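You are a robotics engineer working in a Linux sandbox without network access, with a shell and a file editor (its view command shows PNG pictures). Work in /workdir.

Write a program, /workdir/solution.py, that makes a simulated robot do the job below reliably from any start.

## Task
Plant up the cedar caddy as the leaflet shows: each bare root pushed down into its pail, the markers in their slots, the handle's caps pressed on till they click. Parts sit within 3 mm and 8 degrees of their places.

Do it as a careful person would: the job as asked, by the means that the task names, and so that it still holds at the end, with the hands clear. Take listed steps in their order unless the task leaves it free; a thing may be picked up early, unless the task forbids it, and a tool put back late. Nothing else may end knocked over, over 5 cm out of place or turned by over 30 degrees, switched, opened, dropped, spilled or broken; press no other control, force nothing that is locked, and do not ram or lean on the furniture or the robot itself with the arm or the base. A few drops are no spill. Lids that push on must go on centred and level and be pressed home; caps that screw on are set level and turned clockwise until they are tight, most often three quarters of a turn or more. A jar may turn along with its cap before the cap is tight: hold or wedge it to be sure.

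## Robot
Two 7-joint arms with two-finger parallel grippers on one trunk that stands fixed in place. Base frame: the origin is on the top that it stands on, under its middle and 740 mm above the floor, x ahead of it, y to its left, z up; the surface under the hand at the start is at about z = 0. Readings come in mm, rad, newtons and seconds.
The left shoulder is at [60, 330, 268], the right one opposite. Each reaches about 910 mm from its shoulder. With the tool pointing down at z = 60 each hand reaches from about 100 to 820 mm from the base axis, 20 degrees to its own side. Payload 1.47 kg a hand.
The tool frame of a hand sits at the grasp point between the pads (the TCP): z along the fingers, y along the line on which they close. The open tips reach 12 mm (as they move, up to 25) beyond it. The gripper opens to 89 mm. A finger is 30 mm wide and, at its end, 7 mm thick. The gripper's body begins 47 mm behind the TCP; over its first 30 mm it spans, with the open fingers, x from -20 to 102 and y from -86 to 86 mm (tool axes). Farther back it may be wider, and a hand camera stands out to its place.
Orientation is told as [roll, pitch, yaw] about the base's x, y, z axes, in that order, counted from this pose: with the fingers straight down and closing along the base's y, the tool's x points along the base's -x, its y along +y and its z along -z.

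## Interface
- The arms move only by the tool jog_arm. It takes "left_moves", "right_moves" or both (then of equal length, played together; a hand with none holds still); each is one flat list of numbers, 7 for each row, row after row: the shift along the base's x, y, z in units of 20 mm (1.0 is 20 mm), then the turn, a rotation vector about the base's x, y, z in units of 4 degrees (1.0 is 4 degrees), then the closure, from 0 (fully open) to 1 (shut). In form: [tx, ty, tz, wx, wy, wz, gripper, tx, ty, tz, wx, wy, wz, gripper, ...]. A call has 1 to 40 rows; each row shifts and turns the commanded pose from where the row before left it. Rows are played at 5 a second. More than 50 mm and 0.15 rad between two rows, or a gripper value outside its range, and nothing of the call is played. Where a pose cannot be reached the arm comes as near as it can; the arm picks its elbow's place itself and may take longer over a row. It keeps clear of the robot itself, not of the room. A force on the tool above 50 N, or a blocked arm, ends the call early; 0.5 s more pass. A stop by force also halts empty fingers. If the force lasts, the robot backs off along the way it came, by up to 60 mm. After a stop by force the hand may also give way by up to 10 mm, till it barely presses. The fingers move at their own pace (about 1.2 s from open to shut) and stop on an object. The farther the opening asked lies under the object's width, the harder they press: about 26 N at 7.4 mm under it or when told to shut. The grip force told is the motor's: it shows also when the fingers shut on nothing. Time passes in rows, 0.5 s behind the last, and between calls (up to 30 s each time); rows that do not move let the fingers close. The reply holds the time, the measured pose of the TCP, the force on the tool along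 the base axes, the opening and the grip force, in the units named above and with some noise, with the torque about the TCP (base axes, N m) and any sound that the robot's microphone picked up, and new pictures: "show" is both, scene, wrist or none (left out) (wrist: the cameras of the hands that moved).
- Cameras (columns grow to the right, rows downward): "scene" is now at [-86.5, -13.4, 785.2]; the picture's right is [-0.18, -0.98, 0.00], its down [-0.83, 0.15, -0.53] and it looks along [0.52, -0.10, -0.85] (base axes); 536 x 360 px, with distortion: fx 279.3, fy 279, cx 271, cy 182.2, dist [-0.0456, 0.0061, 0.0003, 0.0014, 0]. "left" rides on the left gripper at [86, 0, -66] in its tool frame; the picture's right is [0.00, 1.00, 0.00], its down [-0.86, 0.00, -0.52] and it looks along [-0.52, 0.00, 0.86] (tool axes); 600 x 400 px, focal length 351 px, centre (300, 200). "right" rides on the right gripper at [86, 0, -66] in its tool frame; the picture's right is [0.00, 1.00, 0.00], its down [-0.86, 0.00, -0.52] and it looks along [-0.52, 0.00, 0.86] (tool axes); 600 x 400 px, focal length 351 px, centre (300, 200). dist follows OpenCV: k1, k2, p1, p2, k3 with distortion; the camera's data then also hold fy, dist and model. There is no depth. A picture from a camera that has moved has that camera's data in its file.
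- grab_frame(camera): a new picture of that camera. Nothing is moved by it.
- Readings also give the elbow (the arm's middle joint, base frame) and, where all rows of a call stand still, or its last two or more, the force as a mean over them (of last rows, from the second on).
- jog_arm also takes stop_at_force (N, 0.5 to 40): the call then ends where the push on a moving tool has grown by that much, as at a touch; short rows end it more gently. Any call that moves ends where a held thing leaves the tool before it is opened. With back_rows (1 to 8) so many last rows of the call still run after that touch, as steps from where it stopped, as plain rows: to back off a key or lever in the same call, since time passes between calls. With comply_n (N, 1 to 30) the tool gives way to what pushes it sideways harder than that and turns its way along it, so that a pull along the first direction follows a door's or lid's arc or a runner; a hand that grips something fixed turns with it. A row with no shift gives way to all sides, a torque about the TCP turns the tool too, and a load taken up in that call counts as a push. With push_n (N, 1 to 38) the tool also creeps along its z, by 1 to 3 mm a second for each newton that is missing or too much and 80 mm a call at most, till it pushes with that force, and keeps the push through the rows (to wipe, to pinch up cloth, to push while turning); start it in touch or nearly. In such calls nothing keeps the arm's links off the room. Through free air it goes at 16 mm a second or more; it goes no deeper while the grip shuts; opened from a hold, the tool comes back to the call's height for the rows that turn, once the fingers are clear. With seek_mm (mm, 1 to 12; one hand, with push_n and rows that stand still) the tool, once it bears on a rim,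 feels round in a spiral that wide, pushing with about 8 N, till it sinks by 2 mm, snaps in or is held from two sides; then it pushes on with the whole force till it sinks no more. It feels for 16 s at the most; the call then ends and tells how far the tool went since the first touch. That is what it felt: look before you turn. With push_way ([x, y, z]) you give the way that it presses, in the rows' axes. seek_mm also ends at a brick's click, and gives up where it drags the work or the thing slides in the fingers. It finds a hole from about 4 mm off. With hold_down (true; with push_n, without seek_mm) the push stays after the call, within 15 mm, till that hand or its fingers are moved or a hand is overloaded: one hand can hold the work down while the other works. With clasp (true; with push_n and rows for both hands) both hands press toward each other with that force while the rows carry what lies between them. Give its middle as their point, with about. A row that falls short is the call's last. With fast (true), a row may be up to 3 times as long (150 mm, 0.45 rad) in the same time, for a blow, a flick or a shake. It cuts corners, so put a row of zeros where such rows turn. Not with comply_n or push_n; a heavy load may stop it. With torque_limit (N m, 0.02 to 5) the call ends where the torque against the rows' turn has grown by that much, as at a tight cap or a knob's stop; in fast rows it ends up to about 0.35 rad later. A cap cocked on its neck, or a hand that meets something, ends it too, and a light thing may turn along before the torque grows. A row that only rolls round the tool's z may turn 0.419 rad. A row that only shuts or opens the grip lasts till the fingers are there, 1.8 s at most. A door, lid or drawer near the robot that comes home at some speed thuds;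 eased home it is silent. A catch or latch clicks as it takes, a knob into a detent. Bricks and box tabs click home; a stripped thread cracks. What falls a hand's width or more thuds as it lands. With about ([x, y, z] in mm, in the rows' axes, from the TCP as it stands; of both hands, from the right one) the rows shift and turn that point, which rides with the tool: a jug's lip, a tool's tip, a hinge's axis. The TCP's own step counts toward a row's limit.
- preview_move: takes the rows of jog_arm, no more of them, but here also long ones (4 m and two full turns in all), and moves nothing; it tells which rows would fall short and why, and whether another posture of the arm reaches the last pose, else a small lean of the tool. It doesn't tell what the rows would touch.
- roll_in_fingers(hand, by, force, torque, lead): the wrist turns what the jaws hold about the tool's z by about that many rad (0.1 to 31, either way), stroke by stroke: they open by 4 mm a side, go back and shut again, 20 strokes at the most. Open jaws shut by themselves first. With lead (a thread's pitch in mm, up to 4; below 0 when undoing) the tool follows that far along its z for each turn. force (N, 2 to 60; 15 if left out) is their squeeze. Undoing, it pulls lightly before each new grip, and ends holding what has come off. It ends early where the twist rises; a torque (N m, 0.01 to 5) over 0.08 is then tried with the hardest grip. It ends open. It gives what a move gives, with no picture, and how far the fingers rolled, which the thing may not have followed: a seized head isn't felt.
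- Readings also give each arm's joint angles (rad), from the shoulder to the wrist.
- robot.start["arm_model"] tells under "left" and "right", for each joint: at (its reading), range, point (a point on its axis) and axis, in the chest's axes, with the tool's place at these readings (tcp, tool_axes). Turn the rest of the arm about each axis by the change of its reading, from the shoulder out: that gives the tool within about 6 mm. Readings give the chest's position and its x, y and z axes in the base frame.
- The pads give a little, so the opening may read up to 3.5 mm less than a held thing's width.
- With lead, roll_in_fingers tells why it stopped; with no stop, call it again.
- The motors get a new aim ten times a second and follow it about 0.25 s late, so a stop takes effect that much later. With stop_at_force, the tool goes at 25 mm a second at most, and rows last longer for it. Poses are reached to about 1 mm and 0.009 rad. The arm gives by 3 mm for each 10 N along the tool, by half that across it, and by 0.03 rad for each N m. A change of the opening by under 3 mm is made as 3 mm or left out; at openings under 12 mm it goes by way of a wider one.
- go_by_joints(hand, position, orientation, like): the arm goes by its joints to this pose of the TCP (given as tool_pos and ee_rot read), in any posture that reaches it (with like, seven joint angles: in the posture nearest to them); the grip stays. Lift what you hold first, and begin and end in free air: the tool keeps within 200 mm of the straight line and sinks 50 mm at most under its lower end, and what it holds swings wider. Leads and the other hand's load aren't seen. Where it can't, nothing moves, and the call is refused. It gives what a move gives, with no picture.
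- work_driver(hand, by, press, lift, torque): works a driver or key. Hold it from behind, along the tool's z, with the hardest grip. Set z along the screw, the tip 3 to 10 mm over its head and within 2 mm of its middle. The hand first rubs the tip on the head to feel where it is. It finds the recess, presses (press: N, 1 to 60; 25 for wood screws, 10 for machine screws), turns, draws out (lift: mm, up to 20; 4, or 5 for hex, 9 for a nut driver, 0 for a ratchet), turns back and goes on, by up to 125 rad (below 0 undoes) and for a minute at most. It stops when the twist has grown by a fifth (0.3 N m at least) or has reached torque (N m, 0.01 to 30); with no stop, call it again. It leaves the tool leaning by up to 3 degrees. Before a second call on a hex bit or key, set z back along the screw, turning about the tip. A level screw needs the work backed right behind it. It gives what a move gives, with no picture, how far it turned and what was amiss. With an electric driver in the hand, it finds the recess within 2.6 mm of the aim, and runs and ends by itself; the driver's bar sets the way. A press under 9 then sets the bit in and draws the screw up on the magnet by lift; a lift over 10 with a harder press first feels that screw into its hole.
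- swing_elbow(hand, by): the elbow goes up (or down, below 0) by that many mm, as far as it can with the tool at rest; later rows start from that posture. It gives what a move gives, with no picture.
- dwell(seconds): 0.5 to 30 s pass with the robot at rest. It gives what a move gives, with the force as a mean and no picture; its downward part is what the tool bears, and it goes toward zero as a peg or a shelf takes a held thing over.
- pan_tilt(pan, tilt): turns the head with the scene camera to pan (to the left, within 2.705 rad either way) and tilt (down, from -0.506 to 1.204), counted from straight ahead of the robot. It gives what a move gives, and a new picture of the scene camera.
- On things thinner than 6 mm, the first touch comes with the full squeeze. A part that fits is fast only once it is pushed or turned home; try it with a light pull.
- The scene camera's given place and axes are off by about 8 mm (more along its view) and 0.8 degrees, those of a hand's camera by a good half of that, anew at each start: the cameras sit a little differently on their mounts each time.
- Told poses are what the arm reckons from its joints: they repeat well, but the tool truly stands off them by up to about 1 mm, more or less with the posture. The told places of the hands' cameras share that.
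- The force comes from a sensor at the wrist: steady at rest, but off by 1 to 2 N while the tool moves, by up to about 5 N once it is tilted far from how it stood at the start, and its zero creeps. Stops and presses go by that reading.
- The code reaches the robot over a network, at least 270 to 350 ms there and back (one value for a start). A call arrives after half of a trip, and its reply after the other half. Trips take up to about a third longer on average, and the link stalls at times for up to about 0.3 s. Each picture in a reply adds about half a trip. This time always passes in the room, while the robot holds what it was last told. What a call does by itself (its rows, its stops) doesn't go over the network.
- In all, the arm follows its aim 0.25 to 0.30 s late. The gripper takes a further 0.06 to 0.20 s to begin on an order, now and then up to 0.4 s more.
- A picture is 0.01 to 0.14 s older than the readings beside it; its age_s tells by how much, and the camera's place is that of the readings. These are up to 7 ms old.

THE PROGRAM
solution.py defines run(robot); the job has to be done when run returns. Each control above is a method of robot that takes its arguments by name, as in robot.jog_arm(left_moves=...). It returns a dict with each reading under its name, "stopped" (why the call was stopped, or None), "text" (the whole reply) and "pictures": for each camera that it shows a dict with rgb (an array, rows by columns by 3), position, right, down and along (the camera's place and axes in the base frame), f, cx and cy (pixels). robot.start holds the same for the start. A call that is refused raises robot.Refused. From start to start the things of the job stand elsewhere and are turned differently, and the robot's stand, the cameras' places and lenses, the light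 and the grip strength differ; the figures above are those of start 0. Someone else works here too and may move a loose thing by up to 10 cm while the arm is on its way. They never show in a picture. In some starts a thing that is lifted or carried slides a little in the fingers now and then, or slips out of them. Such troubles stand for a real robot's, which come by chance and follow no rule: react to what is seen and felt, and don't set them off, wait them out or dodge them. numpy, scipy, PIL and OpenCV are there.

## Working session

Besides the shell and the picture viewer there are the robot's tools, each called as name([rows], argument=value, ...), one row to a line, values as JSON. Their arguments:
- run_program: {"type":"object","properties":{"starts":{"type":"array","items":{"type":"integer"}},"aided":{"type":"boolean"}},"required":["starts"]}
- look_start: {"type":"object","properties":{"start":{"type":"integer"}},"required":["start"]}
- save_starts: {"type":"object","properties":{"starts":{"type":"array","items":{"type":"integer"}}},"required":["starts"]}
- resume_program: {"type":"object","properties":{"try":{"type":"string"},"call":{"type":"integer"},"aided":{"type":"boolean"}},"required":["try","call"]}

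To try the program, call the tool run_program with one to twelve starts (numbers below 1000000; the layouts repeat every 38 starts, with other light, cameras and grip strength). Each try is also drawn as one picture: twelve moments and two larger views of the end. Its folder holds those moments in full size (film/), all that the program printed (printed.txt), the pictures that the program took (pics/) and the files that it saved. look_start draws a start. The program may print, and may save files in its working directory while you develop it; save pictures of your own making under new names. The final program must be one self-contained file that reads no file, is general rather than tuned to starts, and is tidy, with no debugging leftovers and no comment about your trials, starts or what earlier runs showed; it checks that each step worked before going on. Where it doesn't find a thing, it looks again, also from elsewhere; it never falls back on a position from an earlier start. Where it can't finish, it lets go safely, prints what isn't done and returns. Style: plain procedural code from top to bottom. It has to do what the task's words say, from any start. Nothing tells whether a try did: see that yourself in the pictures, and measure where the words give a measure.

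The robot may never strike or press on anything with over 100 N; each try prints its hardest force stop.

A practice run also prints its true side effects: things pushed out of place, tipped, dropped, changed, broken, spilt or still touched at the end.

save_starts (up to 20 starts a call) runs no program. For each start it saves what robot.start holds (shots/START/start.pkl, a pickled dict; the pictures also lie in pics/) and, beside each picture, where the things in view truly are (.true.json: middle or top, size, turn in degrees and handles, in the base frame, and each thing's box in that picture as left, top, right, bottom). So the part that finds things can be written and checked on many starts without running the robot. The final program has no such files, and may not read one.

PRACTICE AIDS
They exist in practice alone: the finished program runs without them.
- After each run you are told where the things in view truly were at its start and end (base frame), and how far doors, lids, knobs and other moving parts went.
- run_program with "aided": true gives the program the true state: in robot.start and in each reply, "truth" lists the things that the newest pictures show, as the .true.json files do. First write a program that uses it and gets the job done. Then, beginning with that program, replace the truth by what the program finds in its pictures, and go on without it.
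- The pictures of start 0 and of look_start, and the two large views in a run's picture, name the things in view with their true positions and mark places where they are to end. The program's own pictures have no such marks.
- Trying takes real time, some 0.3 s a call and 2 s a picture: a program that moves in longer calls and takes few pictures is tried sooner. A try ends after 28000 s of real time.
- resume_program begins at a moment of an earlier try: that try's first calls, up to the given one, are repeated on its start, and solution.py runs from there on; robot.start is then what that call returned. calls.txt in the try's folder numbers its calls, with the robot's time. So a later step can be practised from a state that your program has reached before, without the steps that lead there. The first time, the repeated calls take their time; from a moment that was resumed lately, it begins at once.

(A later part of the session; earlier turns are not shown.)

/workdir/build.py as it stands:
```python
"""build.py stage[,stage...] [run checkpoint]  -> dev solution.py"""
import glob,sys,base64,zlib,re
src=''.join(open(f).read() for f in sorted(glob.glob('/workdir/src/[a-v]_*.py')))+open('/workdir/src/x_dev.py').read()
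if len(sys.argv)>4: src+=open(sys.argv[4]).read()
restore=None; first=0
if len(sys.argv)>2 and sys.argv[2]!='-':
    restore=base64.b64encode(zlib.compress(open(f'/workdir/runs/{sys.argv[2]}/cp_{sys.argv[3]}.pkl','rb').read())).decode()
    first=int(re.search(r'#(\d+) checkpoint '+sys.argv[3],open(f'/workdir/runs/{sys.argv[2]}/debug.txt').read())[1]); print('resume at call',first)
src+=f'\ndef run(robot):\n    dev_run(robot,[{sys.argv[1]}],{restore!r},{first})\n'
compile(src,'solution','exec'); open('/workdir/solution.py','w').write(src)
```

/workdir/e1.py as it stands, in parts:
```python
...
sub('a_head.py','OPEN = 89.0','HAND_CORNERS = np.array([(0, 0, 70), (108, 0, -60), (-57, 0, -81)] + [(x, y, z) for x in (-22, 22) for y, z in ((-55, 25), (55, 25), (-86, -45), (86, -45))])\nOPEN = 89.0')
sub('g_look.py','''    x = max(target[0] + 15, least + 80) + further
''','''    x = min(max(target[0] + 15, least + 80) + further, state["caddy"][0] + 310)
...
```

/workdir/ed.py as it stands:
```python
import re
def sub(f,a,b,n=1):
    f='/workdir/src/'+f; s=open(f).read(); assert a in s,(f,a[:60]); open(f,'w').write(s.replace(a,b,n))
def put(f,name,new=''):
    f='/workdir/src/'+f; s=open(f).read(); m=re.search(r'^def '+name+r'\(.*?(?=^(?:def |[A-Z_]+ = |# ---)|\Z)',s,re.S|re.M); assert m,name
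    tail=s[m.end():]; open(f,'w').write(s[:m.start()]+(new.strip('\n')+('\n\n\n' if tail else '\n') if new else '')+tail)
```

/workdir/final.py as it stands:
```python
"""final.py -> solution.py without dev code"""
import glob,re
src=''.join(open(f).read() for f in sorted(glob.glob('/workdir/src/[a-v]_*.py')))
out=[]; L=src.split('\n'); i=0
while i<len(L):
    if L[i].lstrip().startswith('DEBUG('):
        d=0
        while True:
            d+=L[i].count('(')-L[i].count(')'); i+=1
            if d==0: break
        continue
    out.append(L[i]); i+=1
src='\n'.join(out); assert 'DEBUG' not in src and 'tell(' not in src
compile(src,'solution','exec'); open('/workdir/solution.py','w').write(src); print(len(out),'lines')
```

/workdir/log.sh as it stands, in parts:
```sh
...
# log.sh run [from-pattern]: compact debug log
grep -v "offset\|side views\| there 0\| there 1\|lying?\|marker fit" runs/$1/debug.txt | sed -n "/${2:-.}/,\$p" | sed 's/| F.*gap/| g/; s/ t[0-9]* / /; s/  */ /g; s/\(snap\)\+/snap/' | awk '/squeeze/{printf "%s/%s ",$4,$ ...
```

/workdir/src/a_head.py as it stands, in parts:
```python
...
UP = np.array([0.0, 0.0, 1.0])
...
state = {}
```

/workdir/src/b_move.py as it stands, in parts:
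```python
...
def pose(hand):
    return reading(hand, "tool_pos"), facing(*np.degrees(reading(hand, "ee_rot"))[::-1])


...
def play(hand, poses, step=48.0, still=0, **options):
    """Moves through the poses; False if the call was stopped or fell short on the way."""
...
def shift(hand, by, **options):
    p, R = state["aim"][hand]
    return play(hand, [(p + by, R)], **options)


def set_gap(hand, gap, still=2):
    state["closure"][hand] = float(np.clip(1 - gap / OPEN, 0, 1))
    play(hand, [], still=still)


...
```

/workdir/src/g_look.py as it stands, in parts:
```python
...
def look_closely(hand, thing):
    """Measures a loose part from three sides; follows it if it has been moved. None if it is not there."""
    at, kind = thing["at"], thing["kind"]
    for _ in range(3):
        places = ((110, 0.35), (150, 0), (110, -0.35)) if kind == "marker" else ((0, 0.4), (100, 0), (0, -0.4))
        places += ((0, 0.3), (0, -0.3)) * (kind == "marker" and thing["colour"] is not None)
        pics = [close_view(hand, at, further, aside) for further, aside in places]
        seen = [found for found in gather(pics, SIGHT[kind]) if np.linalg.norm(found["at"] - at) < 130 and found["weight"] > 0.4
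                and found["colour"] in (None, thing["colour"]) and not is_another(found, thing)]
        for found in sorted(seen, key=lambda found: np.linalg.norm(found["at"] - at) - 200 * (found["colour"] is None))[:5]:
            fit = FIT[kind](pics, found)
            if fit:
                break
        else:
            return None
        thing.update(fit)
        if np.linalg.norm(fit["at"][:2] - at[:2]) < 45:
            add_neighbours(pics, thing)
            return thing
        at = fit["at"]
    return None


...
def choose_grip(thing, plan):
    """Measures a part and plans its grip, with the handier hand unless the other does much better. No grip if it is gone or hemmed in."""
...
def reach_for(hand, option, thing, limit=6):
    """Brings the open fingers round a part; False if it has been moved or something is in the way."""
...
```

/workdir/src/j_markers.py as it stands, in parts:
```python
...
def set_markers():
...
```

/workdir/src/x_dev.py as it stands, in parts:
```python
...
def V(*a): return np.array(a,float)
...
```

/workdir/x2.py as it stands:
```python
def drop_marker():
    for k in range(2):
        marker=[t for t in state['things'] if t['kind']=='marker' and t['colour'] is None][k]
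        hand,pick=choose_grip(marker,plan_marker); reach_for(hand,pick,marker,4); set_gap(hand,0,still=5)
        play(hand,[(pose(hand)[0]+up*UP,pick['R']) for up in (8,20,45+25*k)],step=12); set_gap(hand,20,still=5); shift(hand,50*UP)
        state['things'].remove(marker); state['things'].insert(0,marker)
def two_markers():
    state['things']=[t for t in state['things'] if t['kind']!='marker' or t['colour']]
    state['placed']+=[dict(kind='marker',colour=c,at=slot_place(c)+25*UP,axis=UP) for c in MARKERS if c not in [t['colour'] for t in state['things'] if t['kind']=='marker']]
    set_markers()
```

run_program(starts=[9,15,16,17], aided=true)

```text
start 9: the program ran to its end; ended at 339 s after 168 calls; force stops 0; side effects: none; picture: runs/046_start9/film.png
truly, at the start (base frame, mm): small green pail middle [502.0, 329.0, 29.0], turned -101.0 degrees; green marker middle [475.0, 185.0, 40.0], turned -90.0 degrees; small yellow pail middle [300.0, 130.0, 33.0], turned -90.0 degrees; yellow marker middle [475.0, 45.0, 40.0], turned -90.0 degrees; small white pail middle [390.0, 130.0, 33.0], turned -90.0 degrees; white marker middle [475.0, 255.0, 40.0], turned -90.0 degrees; small blue pail middle [393.0, 240.0, 33.0], turned -124.0 degrees; blue marker middle [475.0, 115.0, 40.0], turned -90.0 degrees; handle bar middle [250.0, -90.0, 25.0], turned -90.0 degrees; bare-root pale rosette middle [492.0, -375.0, 31.0], turned -71.0 degrees; bare-root blue rosette middle [386.0, -475.0, 31.0], turned -148.0 degrees; bare-root red rosette middle [418.0, -402.0, 39.0], turned -90.0 degrees; bare-root pink rosette middle [307.0, -483.0, 31.0], turned 176.0 degrees; wooden cap middle [203.0, -28.0, 19.0], turned -46.0 degrees; wooden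 cap middle [162.0, -351.0, 11.0], turned -8.0 degrees; caddy leaflet middle [636.0, -90.0, 134.0], turned -90.0 degrees
truly, at the end (base frame, mm): green marker middle [325.0, 12.0, 48.0], turned -90.0 degrees; small yellow pail middle [300.0, 130.0, 33.0], turned -90.0 degrees; yellow marker middle [512.0, 45.0, 18.0], turned -90.0 degrees; small white pail middle [390.0, 130.0, 33.0], turned -90.0 degrees; white marker middle [475.0, 255.0, 40.0], turned -90.0 degrees; small blue pail middle [393.0, 240.0, 33.0], turned -124.0 degrees; blue marker middle [475.0, 115.0, 40.0], turned -90.0 degrees; handle bar middle [250.0, -90.0, 25.0], turned -90.0 degrees; bare-root pale rosette middle [492.0, -375.0, 31.0], turned -71.0 degrees; bare-root blue rosette middle [386.0, -475.0, 31.0], turned -148.0 degrees; bare-root red rosette middle [418.0, -402.0, 39.0], turned -90.0 degrees; bare-root pink rosette middle [307.0, -483.0, 31.0], turned 176.0 degrees; wooden cap middle [203.0, -28.0, 19.0], turned -46.0 degrees; wooden cap middle [162.0, -351.0, 11.0], turned -8.0 degrees; cedar caddy middle [365.0, -90.0, 84.0], turned -90.0 degrees; planting board middle [365.0, -90.0, 18.0], turned -90.0 degrees
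GIVEUP there is no room to take a marker
done ['drop_marker'] 168 calls 66 pics 374 s

start 15: the program ran to its end; ended at 388 s after 183 calls; force stops 0; side effects: none; picture: runs/046_start15/film.png
truly, at the start (base frame, mm): small green pail middle [354.0, 224.0, 30.0], turned -45.0 degrees; green marker middle [475.0, 85.0, 40.0], turned -90.0 degrees; small yellow pail middle [300.0, 30.0, 33.0], turned -90.0 degrees; yellow marker middle [475.0, -55.0, 40.0], turned -90.0 degrees; small white pail middle [411.0, 32.0, 33.0], turned 79.0 degrees; white marker middle [475.0, 155.0, 40.0], turned -90.0 degrees; small blue pail middle [549.0, 162.0, 29.0], turned -81.0 degrees; blue marker middle [475.0, 15.0, 40.0], turned -90.0 degrees; handle bar middle [182.0, -113.0, 7.0], turned 92.0 degrees; bare-root pale rosette middle [418.0, -414.0, 38.0], turned -90.0 degrees; bare-root blue rosette middle [330.0, -558.0, 31.0], turned -64.0 degrees; bare-root red rosette middle [493.0, -488.0, 17.0], turned 46.0 degrees; bare-root pink rosette middle [331.0, -416.0, 38.0], turned -90.0 degrees; wooden cap middle [251.0, -375.0, 19.0], turned -5.0 degrees; cedar caddy middle [365.0, -190.0, 84.0], turned -90.0 degrees; planting board middle [365.0, -190.0, 18.0], turned -90.0 degrees
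truly, at the end (base frame, mm): small green pail middle [354.0, 224.0, 30.0], turned -45.0 degrees; green marker middle [325.0, -88.0, 48.0], turned -90.0 degrees; small yellow pail middle [300.0, 30.0, 33.0], turned -90.0 degrees; yellow marker middle [325.0, -156.0, 48.0], turned -90.0 degrees; small white pail middle [411.0, 32.0, 33.0], turned 79.0 degrees; white marker middle [475.0, 155.0, 40.0], turned -90.0 degrees; small blue pail middle [549.0, 162.0, 29.0], turned -81.0 degrees; blue marker middle [475.0, 15.0, 40.0], turned -90.0 degrees; handle bar middle [182.0, -113.0, 7.0], turned 92.0 degrees; bare-root pale rosette middle [418.0, -414.0, 38.0], turned -90.0 degrees; bare-root blue rosette middle [330.0, -559.0, 31.0], turned -64.0 degrees; bare-root red rosette middle [493.0, -488.0, 17.0], turned 46.0 degrees; bare-root pink rosette middle [331.0, -416.0, 38.0], turned -90.0 degrees; wooden cap middle [53.0, -420.0, 11.0], turned -98.0 degrees; wooden cap middle [251.0, -375.0, 19.0], turned -5.0 degrees; cedar caddy middle [365.0, -190.0, 84.0], turned -90.0 degrees
done ['two_markers'] 183 calls 61 pics 477 s

start 16: the program ran to its end; ended at 386 s after 182 calls; force stops 0; side effects: none; picture: runs/046_start16/film.png
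truly, at the start (base frame, mm): small green pail middle [433.0, 282.0, 33.0], turned -179.0 degrees; green marker middle [475.0, 185.0, 40.0], turned -90.0 degrees; small yellow pail middle [300.0, 130.0, 33.0], turned -90.0 degrees; yellow marker middle [475.0, 45.0, 40.0], turned -90.0 degrees; small white pail middle [390.0, 130.0, 33.0], turned -90.0 degrees; white marker middle [475.0, 255.0, 40.0], turned -90.0 degrees; small blue pail middle [318.0, 262.0, 33.0], turned 171.0 degrees; blue marker middle [475.0, 115.0, 40.0], turned -90.0 degrees; handle bar middle [208.0, -76.0, 15.0], turned 82.0 degrees; bare-root pale rosette middle [409.0, -475.0, 31.0], turned -119.0 degrees; bare-root blue rosette middle [516.0, -412.0, 31.0], turned 147.0 degrees; bare-root red rosette middle [320.0, -470.0, 17.0], turned -21.0 degrees; bare-root pink rosette middle [331.0, -316.0, 38.0], turned -90.0 degrees; wooden cap middle [205.0, -334.0, 19.0], turned -162.0 degrees; wooden cap middle [82.0, -181.0, 11.0], turned 17.0 degrees; cedar caddy middle [365.0, -90.0, 84.0], turned -90.0 degrees
truly, at the end (base frame, mm): small green pail middle [433.0, 282.0, 33.0], turned -179.0 degrees; green marker middle [325.0, 12.0, 48.0], turned -90.0 degrees; small yellow pail middle [300.0, 130.0, 33.0], turned -90.0 degrees; yellow marker middle [325.0, -56.0, 48.0], turned -90.0 degrees; small white pail middle [390.0, 130.0, 33.0], turned -90.0 degrees; white marker middle [475.0, 255.0, 40.0], turned -90.0 degrees; small blue pail middle [318.0, 262.0, 33.0], turned 171.0 degrees; blue marker middle [475.0, 115.0, 40.0], turned -90.0 degrees; handle bar middle [208.0, -76.0, 15.0], turned 82.0 degrees; bare-root pale rosette middle [409.0, -475.0, 31.0], turned -119.0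 degrees; bare-root blue rosette middle [516.0, -412.0, 31.0], turned 147.0 degrees; bare-root red rosette middle [320.0, -471.0, 17.0], turned -21.0 degrees; bare-root pink rosette middle [331.0, -316.0, 38.0], turned -90.0 degrees; wooden cap middle [205.0, -334.0, 19.0], turned -162.0 degrees; wooden cap middle [82.0, -181.0, 11.0], turned 17.0 degrees; cedar caddy middle [365.0, -90.0, 84.0], turned -90.0 degrees
done ['two_markers'] 182 calls 61 pics 472 s

start 17: the program ran to its end; ended at 385 s after 180 calls; force stops 0; side effects: none; picture: runs/046_start17/film.png
truly, at the start (base frame, mm): small green pail middle [541.0, 228.0, 31.0], turned -129.0 degrees; green marker middle [475.0, 185.0, 40.0], turned -90.0 degrees; small yellow pail middle [300.0, 130.0, 33.0], turned -90.0 degrees; yellow marker middle [475.0, 45.0, 40.0], turned -90.0 degrees; small white pail middle [390.0, 130.0, 33.0], turned -90.0 degrees; white marker middle [475.0, 255.0, 40.0], turned -90.0 degrees; small blue pail middle [317.0, 269.0, 33.0], turned 174.0 degrees; blue marker middle [475.0, 115.0, 40.0], turned -90.0 degrees; handle bar middle [177.0, -19.0, 12.0], turned 103.0 degrees; bare-root pale rosette middle [490.0, -408.0, 31.0], turned -77.0 degrees; bare-root blue rosette middle [314.0, -492.0, 23.0], turned -86.0 degrees; bare-root red rosette middle [418.0, -402.0, 39.0], turned -90.0 degrees; bare-root pink rosette middle [406.0, -485.0, 31.0], turned 105.0 degrees; wooden cap middle [261.0, -223.0, 19.0], turned -106.0 degrees; wooden cap middle [206.0, -298.0, 19.0], turned 8.0 degrees; cedar caddy middle [365.0, -90.0, 84.0], turned -90.0 degrees
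truly, at the end (base frame, mm): small green pail middle [542.0, 228.0, 30.0], turned -129.0 degrees; green marker middle [326.0, 12.0, 48.0], turned -90.0 degrees; small yellow pail middle [300.0, 130.0, 33.0], turned -90.0 degrees; yellow marker middle [326.0, -56.0, 48.0], turned -90.0 degrees; small white pail middle [390.0, 130.0, 33.0], turned -90.0 degrees; white marker middle [475.0, 255.0, 40.0], turned -90.0 degrees; small blue pail middle [317.0, 269.0, 33.0], turned 174.0 degrees; blue marker middle [475.0, 115.0, 40.0], turned -90.0 degrees; handle bar middle [177.0, -19.0, 12.0], turned 103.0 degrees; bare-root pale rosette middle [490.0, -408.0, 31.0], turned -77.0 degrees; bare-root blue rosette middle [314.0, -492.0, 23.0], turned -86.0 degrees; bare-root red rosette middle [419.0, -402.0, 39.0], turned -90.0 degrees; bare-root pink rosette middle [406.0, -485.0, 31.0], turned 105.0 degrees; wooden cap middle [261.0, -223.0, 19.0], turned -106.0 degrees; wooden cap middle [206.0, -298.0, 19.0], turned 8.0 degrees; cedar caddy middle [365.0, -90.0, 84.0], turned -90.0 degrees
done ['two_markers'] 180 calls 61 pics 475 s
```

```bash
cd /workdir; for s in 9 15 16 17; do echo == $s; grep -v "offset\|side views\|marker fit" runs/046_start$s/debug.txt | sed -n '/checkpoint drop_marker/,$p' | sed 's/| F.*gap/| g/; s/ t[0-9]* / /; s/  */ /g' | cut -c1-170; grep -c SHORT runs/046_start$s/debug.txt; done | grep -v " there \| touch\|slot \[" 
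```

```text
== 9
#78 checkpoint drop_marker
#89 l marker green [474.2 185.5 59.4] [0.04 0.02 1. ] 0.77 2 (31.24 6.42 0 3 20) | g 20.0 0.1 
#105 l held [ 0.6 -0.4 18.9] [ 0.01 -0.01 -1. ] was [ 0. 0. 19.4] [ 0. 0. -1.] (0.61 0.61 0.61 0.60 0.61) 0.61 | g 2.9 23.3 
#122 l marker in 0.51 [ 0.9 -1.3 0.5] | g 2.9 22.9 
#128 l slotted [ 0.1 -0.4 1.7] [ 0.05 -0. 1. ] 0.70 ((green marker (325.00 12.00 48.00) 0)) | g 14.0 0.0 
#148 l marker blue [474.1 115.3 59.9] [0.05 0. 1. ] 0.75 0 None | g 14.0 0.0 
#158 l marker blue [474.1 115.5 59.8] [0.05 0. 1. ] 0.76 0 None | g 14.0 0.0 
#168 l marker blue [474. 115.4 59.6] [0.05 0.01 1. ] 0.75 0 None | g 14.0 0.0 
0
== 15
#78 checkpoint drop_marker
#89 l marker green [473.8 85.9 60.7] [0.02 0.01 1. ] 0.75 2 (29.18 6.24 0 3 20) | g 19.9 0.1 
#105 l held [-0.5 0.3 20.1] [ 0.01 0.01 -1. ] was [ 0. 0. 19.4] [ 0. 0. -1.] (0.62 0.62 0.62 0.62 0.60) 0.62 | g 2.8 24.9 
#123 l marker in 1.05 [ 1.1 -0.6 1.1] | g 2.8 25.0 
#129 l slotted [-0.6 -0.4 1.5] [ 0.04 -0. 1. ] 0.72 ((green marker (325.00 -88.00 48.00) 0)) | g 14.0 0.1 
#140 l marker yellow [475.8 -54.8 61.5] [0.03 0. 1. ] 0.75 2 (27.94 5.99 0 3 20) | g 14.0 0.1 
#156 l held [ 0.2 0.1 20.6] [ 0. 0.01 -1. ] was [ 0. 0. 19.4] [ 0. 0. -1.] (0.63 0.63 0.63 0.60 0.52) 0.63 | g 2.8 25.1 
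#177 l marker in 1.50 [ 0.8 -0.3 1.5] | g 2.8 24.7 
#183 l slotted [-0.4 -0.8 1.8] [0.04 0. 1. ] 0.73 ((yellow marker (325.00 -156.00 48.00) 0)) | g 14.0 0.0 
#183 checkpoint two_markers
0
== 16
#78 checkpoint drop_marker
#89 l marker green [471.9 185.1 60.7] [-0.05 -0.01 1. ] 0.72 2 (32.64 6.43 0 3 20) | g 19.9 0.1 
#105 l held [ 0.1 -0.2 20.6] [-0.01 -0. -1. ] was [ 0. 0. 19.4] [ 0. 0. -1.] (0.65 0.65 0.65 0.55 0.65) 0.65 | g 2.8 25.1 
#122 l marker in 0.98 [ 1.3 -0.5 1. ] | g 2.8 24.9 
#128 l slotted [0.6 0.5 1.7] [0.04 0. 1. ] 0.69 ((green marker (325.00 12.00 48.00) 0)) | g 14.0 0.1 
#139 l marker yellow [474.6 45.6 60.5] [ 0.06 -0. 1. ] 0.73 2 (29.55 6.13 0 3 20) | g 14.0 0.1 
#155 l held [-0.1 0.1 21.1] [ 0. 0. -1.] was [ 0. 0. 19.4] [ 0. 0. -1.] (0.60 0.60 0.60 0.54 0.57) 0.60 | g 2.8 25.1 
#176 l marker in 0.64 [ 0.19 -0.6 0.64] | g 2.8 24.9 
#182 l slotted [-0.9 -0.32 0.42] [ 0.04 -0.01 1. ] 0.71 ((yellow marker (325.00 -56.00 48.00) 0)) | g 14.0 0.1 
#182 checkpoint two_markers
0
== 17
#78 checkpoint drop_marker
#89 l marker green [475.1 186. 59.4] [ 0.05 -0. 1. ] 0.81 2 (31.31 6.45 0 3 20) | g 19.9 0.0 
#105 l held [ 0.6 -0.3 19.2] [-0. 0. -1.] was [ 0. 0. 19.4] [ 0. 0. -1.] (0.63 0.63 0.63 0.48 0.62) 0.63 | g 2.7 23.8 
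#123 l marker in 0.29 [ 0.38 -0.49 0.29] | g 2.7 23.9 
#129 l slotted [-0.15 -0.17 0.5 ] [0.05 0.01 1. ] 0.76 ((green marker (325.00 12.00 48.00) 0)) | g 14.1 0.2 
#140 l marker yellow [475.4 45.7 59.8] [0.04 0. 1. ] 0.78 2 (28.20 6.07 0 3 20) | g 14.1 0.1 
#156 l held [ 0.8 -0. 20.2] [ 0.01 0.01 -1. ] was [ 0. 0. 19.4] [ 0. 0. -1.] (0.62 0.62 0.62 0.60 0.61) 0.62 | g 2.7 23.6 
#174 l marker in 0.82 [-0.09 -0.89 0.82] | g 2.7 24.2 
#180 l slotted [ 0.8 -0.4 1.3] [ 0.02 -0.02 1. ] 0.73 ((yellow marker (326.00 -56.00 48.00) 0)) | g 14.1 0.1 
#180 checkpoint two_markers
0
```

View /workdir/runs/046_start9/film.png

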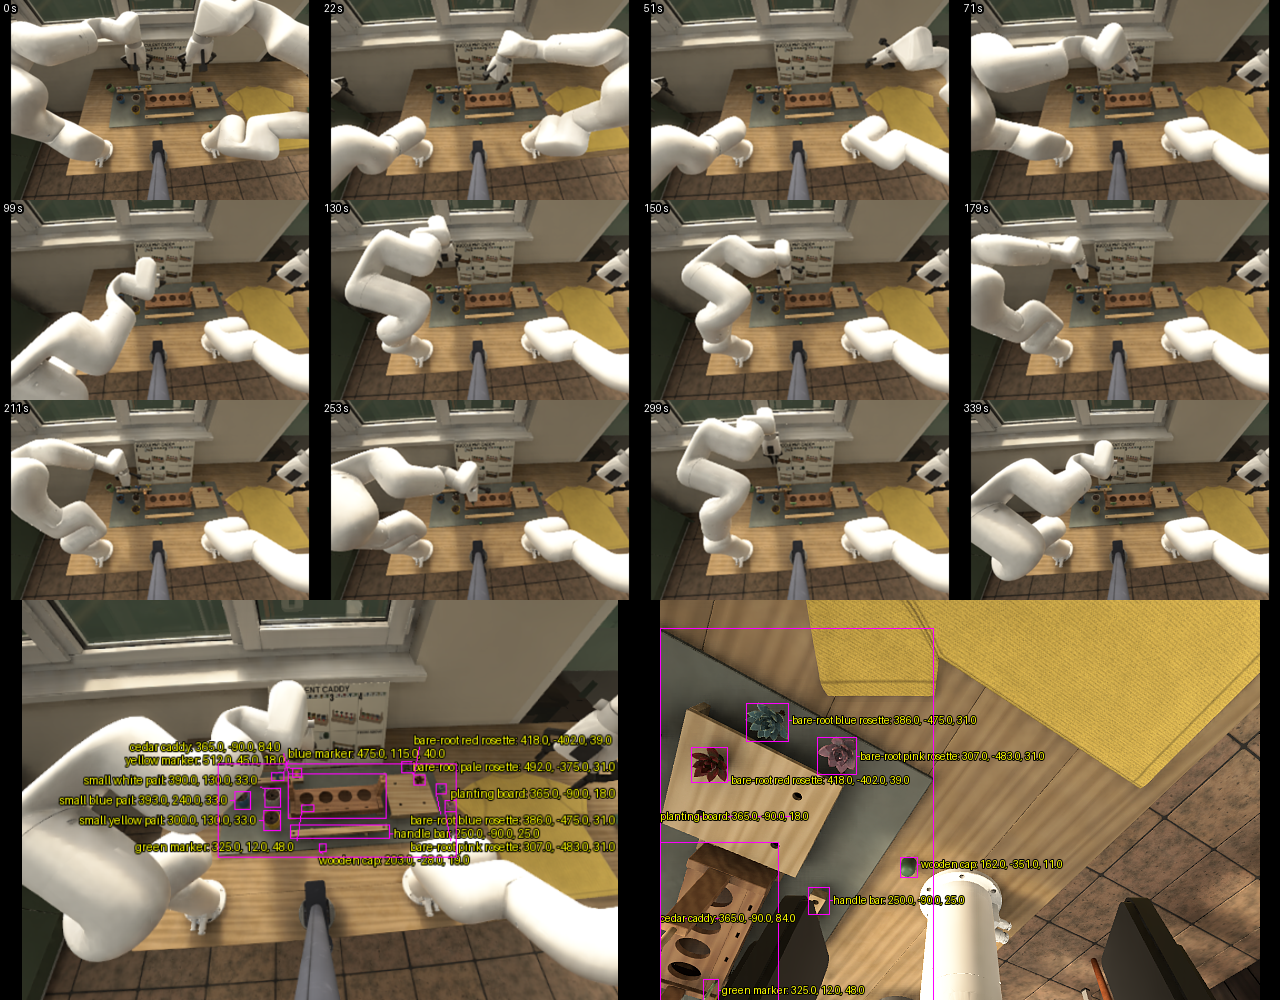

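```bash
cd /workdir && python - <<'E'
from ed import *
sub('g_look.py','''            if fit:
                break
        else:
            return None
''','''            if fit and (kind != "marker" or thing["colour"] in (None, fit["colour"])):
                break
        else:
            return None
''')
E
cat > x2.py <<'E'
def drop_marker():
    rnd=np.random.default_rng(int(state['robot'].start['left_tool_pos'][0]*10))
    for k in range(2):
        marker=[t for t in state['things'] if t['kind']=='marker' and t['colour'] is None][k]
        hand,pick=choose_grip(marker,plan_marker); reach_for(hand,pick,marker,4); set_gap(hand,0,still=5)
        play(hand,[(pose(hand)[0]+up*UP,pick['R']) for up in (8,20,60+25*k)],step=12)
        shift(hand,V(rnd.choice([-1,1])*rnd.uniform(4,16),rnd.uniform(-10,10),0)); set_gap(hand,20,still=5); shift(hand,50*UP)
        state['things'].remove(marker); state['things'].insert(0,marker)
def two_markers():
    rest=[t for t in state['things'] if t['kind']=='marker' and not t['colour']]
    state['things']=[t for t in state['things'] if t['kind']!='marker' or t['colour']]
    state['placed']+=[dict(t,colour=c) for t,c in zip(rest,[c for c in MARKERS if c not in [t['colour'] for t in state['things'] if t['kind']=='marker']])]
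    set_markers()
E
python build.py look_round,seat_pails,drop_marker,two_markers - - x2.py
```

```text
(no output)
```

run_program(starts=[4,5,13,14,35,18], aided=true)

```text
start 4: the program ran to its end; ended at 2638 s after 1180 calls; force stops 0; side effects: none; picture: runs/047_start4/film.png
truly, at the start (base frame, mm): small green pail middle [373.0, 198.0, 33.0], turned -102.0 degrees; green marker middle [475.0, 85.0, 40.0], turned -90.0 degrees; small yellow pail middle [300.0, 30.0, 33.0], turned -90.0 degrees; yellow marker middle [475.0, -55.0, 40.0], turned -90.0 degrees; small white pail middle [403.0, 25.0, 33.0], turned -69.0 degrees; white marker middle [475.0, 155.0, 40.0], turned -90.0 degrees; small blue pail middle [300.0, 120.0, 33.0], turned -90.0 degrees; blue marker middle [475.0, 15.0, 40.0], turned -90.0 degrees; handle bar middle [161.0, -128.0, 7.0], turned 90.0 degrees; bare-root pale rosette middle [505.0, -515.0, 31.0], turned -156.0 degrees; bare-root blue rosette middle [456.0, -589.0, 31.0], turned 81.0 degrees; bare-root red rosette middle [480.0, -426.0, 17.0], turned 101.0 degrees; bare-root pink rosette middle [331.0, -416.0, 38.0], turned -90.0 degrees; caddy leaflet middle [636.0, -190.0, 134.0], turned -90.0 degrees; cedar caddy middle [365.0, -190.0, 84.0], turned -90.0 degrees; planting board middle [365.0, -190.0, 18.0], turned -90.0 degrees
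truly, at the end (base frame, mm): small green pail middle [376.0, -88.0, 41.0], turned -2.0 degrees; green marker middle [325.0, -88.0, 48.0], turned -90.0 degrees; small yellow pail middle [375.0, -157.0, 41.0], turned -81.0 degrees; yellow marker middle [494.0, -51.0, 26.0], turned -91.0 degrees; small white pail middle [375.0, -225.0, 41.0], turned -49.0 degrees; white marker middle [475.0, 155.0, 40.0], turned -90.0 degrees; small blue pail middle [375.0, -293.0, 41.0], turned -110.0 degrees; blue marker middle [475.0, 15.0, 40.0], turned -90.0 degrees; handle bar middle [161.0, -128.0, 7.0], turned 90.0 degrees; bare-root pale rosette middle [505.0, -515.0, 31.0], turned -156.0 degrees; bare-root blue rosette middle [456.0, -589.0, 31.0], turned 81.0 degrees; bare-root red rosette middle [480.0, -426.0, 17.0], turned 101.0 degrees; bare-root pink rosette middle [331.0, -416.0, 38.0], turned -90.0 degrees; wooden cap middle [201.0, -360.0, 19.0], turned 124.0 degrees; yellow t-shirt middle [232.0, -898.0, 2.0], its own corners (two of the hem, then the upper outer ends) [[-27.0, -1080.0, 2.0], [-27.0, -716.0, 3.0], [359.0, -623.0, 3.0], [359.0, -1172.0, 3.0]], the middle of its top edge [456.0, -898.0, 2.0], 100% lying open
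GIVEUP the markers could not all be set
done ['drop_marker'] 1180 calls 513 pics 2498 s

start 5: the program ran to its end; ended at 1447 s after 641 calls; force stops 0; side effects: none; picture: runs/047_start5/film.png
truly, at the start (base frame, mm): small green pail middle [543.0, 297.0, 30.0], turned 63.0 degrees; green marker middle [475.0, 185.0, 40.0], turned -90.0 degrees; small yellow pail middle [300.0, 130.0, 33.0], turned -90.0 degrees; yellow marker middle [475.0, 45.0, 40.0], turned -90.0 degrees; small white pail middle [474.0, -55.0, 33.0], turned -69.0 degrees; white marker middle [475.0, 255.0, 40.0], turned -90.0 degrees; small blue pail middle [316.0, 307.0, 33.0], turned -82.0 degrees; blue marker middle [475.0, 115.0, 40.0], turned -90.0 degrees; handle bar middle [179.0, 45.0, 13.0], turned 107.0 degrees; bare-root pale rosette middle [387.0, -477.0, 31.0], turned -111.0 degrees; bare-root blue rosette middle [321.0, -468.0, 31.0], turned 11.0 degrees; bare-root red rosette middle [502.0, -347.0, 17.0], turned -38.0 degrees; bare-root pink rosette middle [331.0, -316.0, 38.0], turned -90.0 degrees; wooden cap middle [248.0, -270.0, 19.0], turned 22.0 degrees; wooden cap middle [246.0, -462.0, 19.0], turned 35.0 degrees; cedar caddy middle [365.0, -90.0, 84.0], turned -90.0 degrees
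truly, at the end (base frame, mm): small green pail middle [374.0, 12.0, 41.0], turned 121.0 degrees; green marker middle [325.0, 12.0, 48.0], turned -90.0 degrees; small yellow pail middle [374.0, -56.0, 41.0], turned -140.0 degrees; yellow marker middle [325.0, -56.0, 48.0], turned -90.0 degrees; small white pail middle [374.0, -125.0, 41.0], turned -87.0 degrees; white marker middle [475.0, 255.0, 40.0], turned -90.0 degrees; small blue pail middle [374.0, -191.0, 41.0], turned -162.0 degrees; blue marker middle [475.0, 115.0, 40.0], turned -90.0 degrees; handle bar middle [178.0, 45.0, 13.0], turned 107.0 degrees; bare-root pale rosette middle [387.0, -477.0, 31.0], turned -111.0 degrees; bare-root blue rosette middle [321.0, -468.0, 31.0], turned 11.0 degrees; bare-root red rosette middle [502.0, -347.0, 17.0], turned -38.0 degrees; bare-root pink rosette middle [331.0, -316.0, 38.0], turned -90.0 degrees; wooden cap middle [248.0, -270.0, 19.0], turned 22.0 degrees; wooden cap middle [246.0, -462.0, 19.0], turned 35.0 degrees; cedar caddy middle [365.0, -90.0, 84.0], turned -90.0 degrees
done ['two_markers'] 641 calls 244 pics 1544 s

start 13: the program ran to its end; ended at 634 s after 296 calls; force stops 0; side effects: none; picture: runs/047_start13/film.png
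truly, at the start (base frame, mm): small green pail middle [419.0, 162.0, 33.0], turned -12.0 degrees; green marker middle [475.0, 85.0, 40.0], turned -90.0 degrees; small yellow pail middle [362.0, 21.0, 33.0], turned -20.0 degrees; yellow marker middle [475.0, -55.0, 40.0], turned -90.0 degrees; small white pail middle [477.0, -122.0, 33.0], turned 18.0 degrees; white marker middle [475.0, 155.0, 40.0], turned -90.0 degrees; small blue pail middle [300.0, 148.0, 33.0], turned 176.0 degrees; blue marker middle [475.0, 15.0, 40.0], turned -90.0 degrees; handle bar middle [250.0, -190.0, 25.0], turned -90.0 degrees; bare-root pale rosette middle [356.0, -574.0, 31.0], turned 142.0 degrees; bare-root blue rosette middle [450.0, -573.0, 31.0], turned 30.0 degrees; bare-root red rosette middle [493.0, -396.0, 17.0], turned 76.0 degrees; bare-root pink rosette middle [331.0, -416.0, 38.0], turned -90.0 degrees; wooden cap middle [212.0, -161.0, 19.0], turned 102.0 degrees; caddy leaflet middle [636.0, -190.0, 134.0], turned -90.0 degrees; cedar caddy middle [365.0, -190.0, 84.0], turned -90.0 degrees
truly, at the end (base frame, mm): small green pail middle [376.0, -87.0, 41.0], turned 99.0 degrees; green marker middle [325.0, -88.0, 48.0], turned -90.0 degrees; small yellow pail middle [374.0, -156.0, 41.0], turned 29.0 degrees; yellow marker middle [326.0, -156.0, 48.0], turned 90.0 degrees; small white pail middle [375.0, -224.0, 41.0], turned 8.0 degrees; white marker middle [475.0, 155.0, 40.0], turned -90.0 degrees; small blue pail middle [375.0, -293.0, 41.0], turned 156.0 degrees; blue marker middle [475.0, 15.0, 40.0], turned -90.0 degrees; handle bar middle [250.0, -190.0, 25.0], turned -90.0 degrees; bare-root pale rosette middle [356.0, -574.0, 31.0], turned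 142.0 degrees; bare-root blue rosette middle [450.0, -573.0, 31.0], turned 30.0 degrees; bare-root red rosette middle [493.0, -396.0, 17.0], turned 76.0 degrees; bare-root pink rosette middle [331.0, -416.0, 38.0], turned -90.0 degrees; wooden cap middle [212.0, -161.0, 19.0], turned 102.0 degrees; wooden cap middle [60.0, -491.0, 11.0], turned 85.0 degrees; cedar caddy middle [365.0, -190.0, 84.0], turned -90.0 degrees
done ['two_markers'] 296 calls 88 pics 764 s

start 14: the program ran to its end; ended at 2270 s after 1005 calls; force stops 0; side effects: none; picture: runs/047_start14/film.png
truly, at the start (base frame, mm): small green pail middle [397.0, 174.0, 33.0], turned 160.0 degrees; green marker middle [475.0, 85.0, 40.0], turned -90.0 degrees; small yellow pail middle [300.0, 30.0, 33.0], turned -90.0 degrees; yellow marker middle [475.0, -55.0, 40.0], turned -90.0 degrees; small white pail middle [485.0, -196.0, 33.0], turned -92.0 degrees; white marker middle [475.0, 155.0, 40.0], turned -90.0 degrees; small blue pail middle [308.0, 142.0, 33.0], turned -139.0 degrees; blue marker middle [475.0, 15.0, 40.0], turned -90.0 degrees; handle bar middle [185.0, -3.0, 13.0], turned 81.0 degrees; bare-root pale rosette middle [499.0, -354.0, 31.0], turned 48.0 degrees; bare-root blue rosette middle [481.0, -448.0, 31.0], turned 106.0 degrees; bare-root red rosette middle [441.0, -603.0, 12.0], turned 116.0 degrees; bare-root pink rosette middle [364.0, -573.0, 31.0], turned 130.0 degrees; wooden cap middle [186.0, -248.0, 11.0], turned 37.0 degrees; cedar caddy middle [365.0, -190.0, 84.0], turned -90.0 degrees; planting board middle [365.0, -190.0, 18.0], turned -90.0 degrees
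truly, at the end (base frame, mm): small green pail middle [375.0, -87.0, 41.0], turned -99.0 degrees; green marker middle [469.0, 77.0, 60.0], turned -90.0 degrees; small yellow pail middle [375.0, -156.0, 41.0], turned -81.0 degrees; yellow marker middle [325.0, -156.0, 48.0], turned -90.0 degrees; small white pail middle [374.0, -224.0, 41.0], turned -92.0 degrees; white marker middle [475.0, 155.0, 40.0], turned -90.0 degrees; small blue pail middle [375.0, -293.0, 41.0], turned -158.0 degrees; blue marker middle [475.0, 15.0, 40.0], turned -90.0 degrees; handle bar middle [185.0, -3.0, 13.0], turned 81.0 degrees; bare-root pale rosette middle [499.0, -354.0, 31.0], turned 48.0 degrees; bare-root blue rosette middle [481.0, -448.0, 31.0], turned 106.0 degrees; bare-root red rosette middle [441.0, -603.0, 12.0], turned 116.0 degrees; bare-root pink rosette middle [364.0, -573.0, 31.0], turned 130.0 degrees; wooden cap middle [186.0, -248.0, 11.0], turned 37.0 degrees; cedar caddy middle [365.0, -190.0, 84.0], turned -90.0 degrees; planting board middle [365.0, -190.0, 18.0], turned -90.0 degrees
GIVEUP the markers could not all be set
done ['drop_marker'] 1005 calls 441 pics 2221 s

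start 35: the program ran to its end; ended at 1923 s after 880 calls; force stops 0; side effects: none; picture: runs/047_start35/film.png
truly, at the start (base frame, mm): small green pail middle [529.0, 175.0, 33.0], turned 89.0 degrees; green marker middle [475.0, 185.0, 40.0], turned -90.0 degrees; small yellow pail middle [300.0, 130.0, 33.0], turned -90.0 degrees; yellow marker middle [475.0, 45.0, 40.0], turned -90.0 degrees; small white pail middle [405.0, 122.0, 33.0], turned 139.0 degrees; white marker middle [475.0, 255.0, 40.0], turned -90.0 degrees; small blue pail middle [340.0, 236.0, 33.0], turned 81.0 degrees; blue marker middle [475.0, 115.0, 40.0], turned -90.0 degrees; handle bar middle [151.0, -120.0, 7.0], turned 93.0 degrees; bare-root pale rosette middle [295.0, -491.0, 31.0], turned -17.0 degrees; bare-root blue rosette middle [404.0, -448.0, 17.0], turned 144.0 degrees; bare-root red rosette middle [509.0, -229.0, 17.0], turned -6.0 degrees; bare-root pink rosette middle [484.0, -387.0, 31.0], turned 169.0 degrees; wooden cap middle [217.0, -398.0, 19.0], turned 22.0 degrees; cedar caddy middle [365.0, -90.0, 84.0], turned -90.0 degrees; planting board middle [365.0, -90.0, 18.0], turned -90.0 degrees
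truly, at the end (base frame, mm): small green pail middle [376.0, 12.0, 41.0], turned 180.0 degrees; green marker middle [480.0, 195.0, 60.0], turned -90.0 degrees; small yellow pail middle [375.0, -56.0, 41.0], turned -141.0 degrees; yellow marker middle [518.0, 45.0, 17.0], turned -90.0 degrees; small white pail middle [375.0, -125.0, 41.0], turned 158.0 degrees; white marker middle [475.0, 255.0, 40.0], turned -90.0 degrees; small blue pail middle [375.0, -191.0, 41.0], turned 18.0 degrees; blue marker middle [475.0, 115.0, 40.0], turned -90.0 degrees; handle bar middle [151.0, -120.0, 7.0], turned 93.0 degrees; bare-root pale rosette middle [295.0, -491.0, 31.0], turned -17.0 degrees; bare-root red rosette middle [509.0, -229.0, 17.0], turned -6.0 degrees; bare-root pink rosette middle [484.0, -387.0, 31.0], turned 169.0 degrees; wooden cap middle [217.0, -398.0, 19.0], turned 22.0 degrees; wooden cap middle [187.0, -441.0, 11.0], turned 78.0 degrees; yellow t-shirt middle [232.0, -798.0, 2.0], its own corners (two of the hem, then the upper outer ends) [[-27.0, -980.0, 2.0], [-27.0, -616.0, 3.0], [359.0, -523.0, 3.0], [359.0, -1072.0, 3.0]], the middle of its top edge [456.0, -798.0, 2.0], 100% lying open
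GIVEUP the markers could not all be set
done ['drop_marker'] 880 calls 375 pics 1817 s

start 18: the program ran to its end; ended at 2677 s after 1199 calls; force stops 0; side effects: none; picture: runs/047_start18/film.png
truly, at the start (base frame, mm): small green pail middle [424.0, 146.0, 33.0], turned 67.0 degrees; green marker middle [475.0, 85.0, 40.0], turned -90.0 degrees; small yellow pail middle [300.0, 30.0, 33.0], turned -90.0 degrees; yellow marker middle [475.0, -55.0, 40.0], turned -90.0 degrees; small white pail middle [390.0, 30.0, 33.0], turned -90.0 degrees; white marker middle [475.0, 155.0, 40.0], turned -90.0 degrees; small blue pail middle [294.0, 188.0, 33.0], turned -70.0 degrees; blue marker middle [475.0, 15.0, 40.0], turned -90.0 degrees; handle bar middle [230.0, -223.0, 22.0], turned 111.0 degrees; bare-root blue rosette middle [478.0, -484.0, 31.0], turned 133.0 degrees; bare-root red rosette middle [424.0, -559.0, 17.0], turned -29.0 degrees; bare-root pink rosette middle [331.0, -416.0, 38.0], turned -90.0 degrees; caddy leaflet middle [636.0, -190.0, 134.0], turned -90.0 degrees; cedar caddy middle [365.0, -190.0, 84.0], turned -90.0 degrees; planting board middle [365.0, -190.0, 18.0], turned -90.0 degrees
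truly, at the end (base frame, mm): small green pail middle [374.0, -88.0, 41.0], turned 177.0 degrees; green marker middle [325.0, -88.0, 48.0], turned -90.0 degrees; small yellow pail middle [374.0, -156.0, 41.0], turned -93.0 degrees; yellow marker middle [512.0, -59.0, 18.0], turned -90.0 degrees; small white pail middle [375.0, -224.0, 41.0], turned 160.0 degrees; white marker middle [475.0, 155.0, 40.0], turned -90.0 degrees; small blue pail middle [375.0, -292.0, 41.0], turned -51.0 degrees; blue marker middle [475.0, 15.0, 40.0], turned -90.0 degrees; handle bar middle [230.0, -223.0, 22.0], turned 111.0 degrees; bare-root pale rosette middle [335.0, -554.0, 31.0], turned -97.0 degrees; bare-root blue rosette middle [478.0, -484.0, 31.0], turned 133.0 degrees; bare-root red rosette middle [424.0, -559.0, 17.0], turned -29.0 degrees; bare-root pink rosette middle [331.0, -416.0, 38.0], turned -90.0 degrees; wooden cap middle [186.0, -503.0, 11.0], turned -90.0 degrees; wooden cap middle [220.0, -549.0, 19.0], turned 148.0 degrees; caddy leaflet middle [636.0, -190.0, 134.0], turned -90.0 degrees
GIVEUP the markers could not all be set
done ['drop_marker'] 1199 calls 523 pics 2582 s
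```

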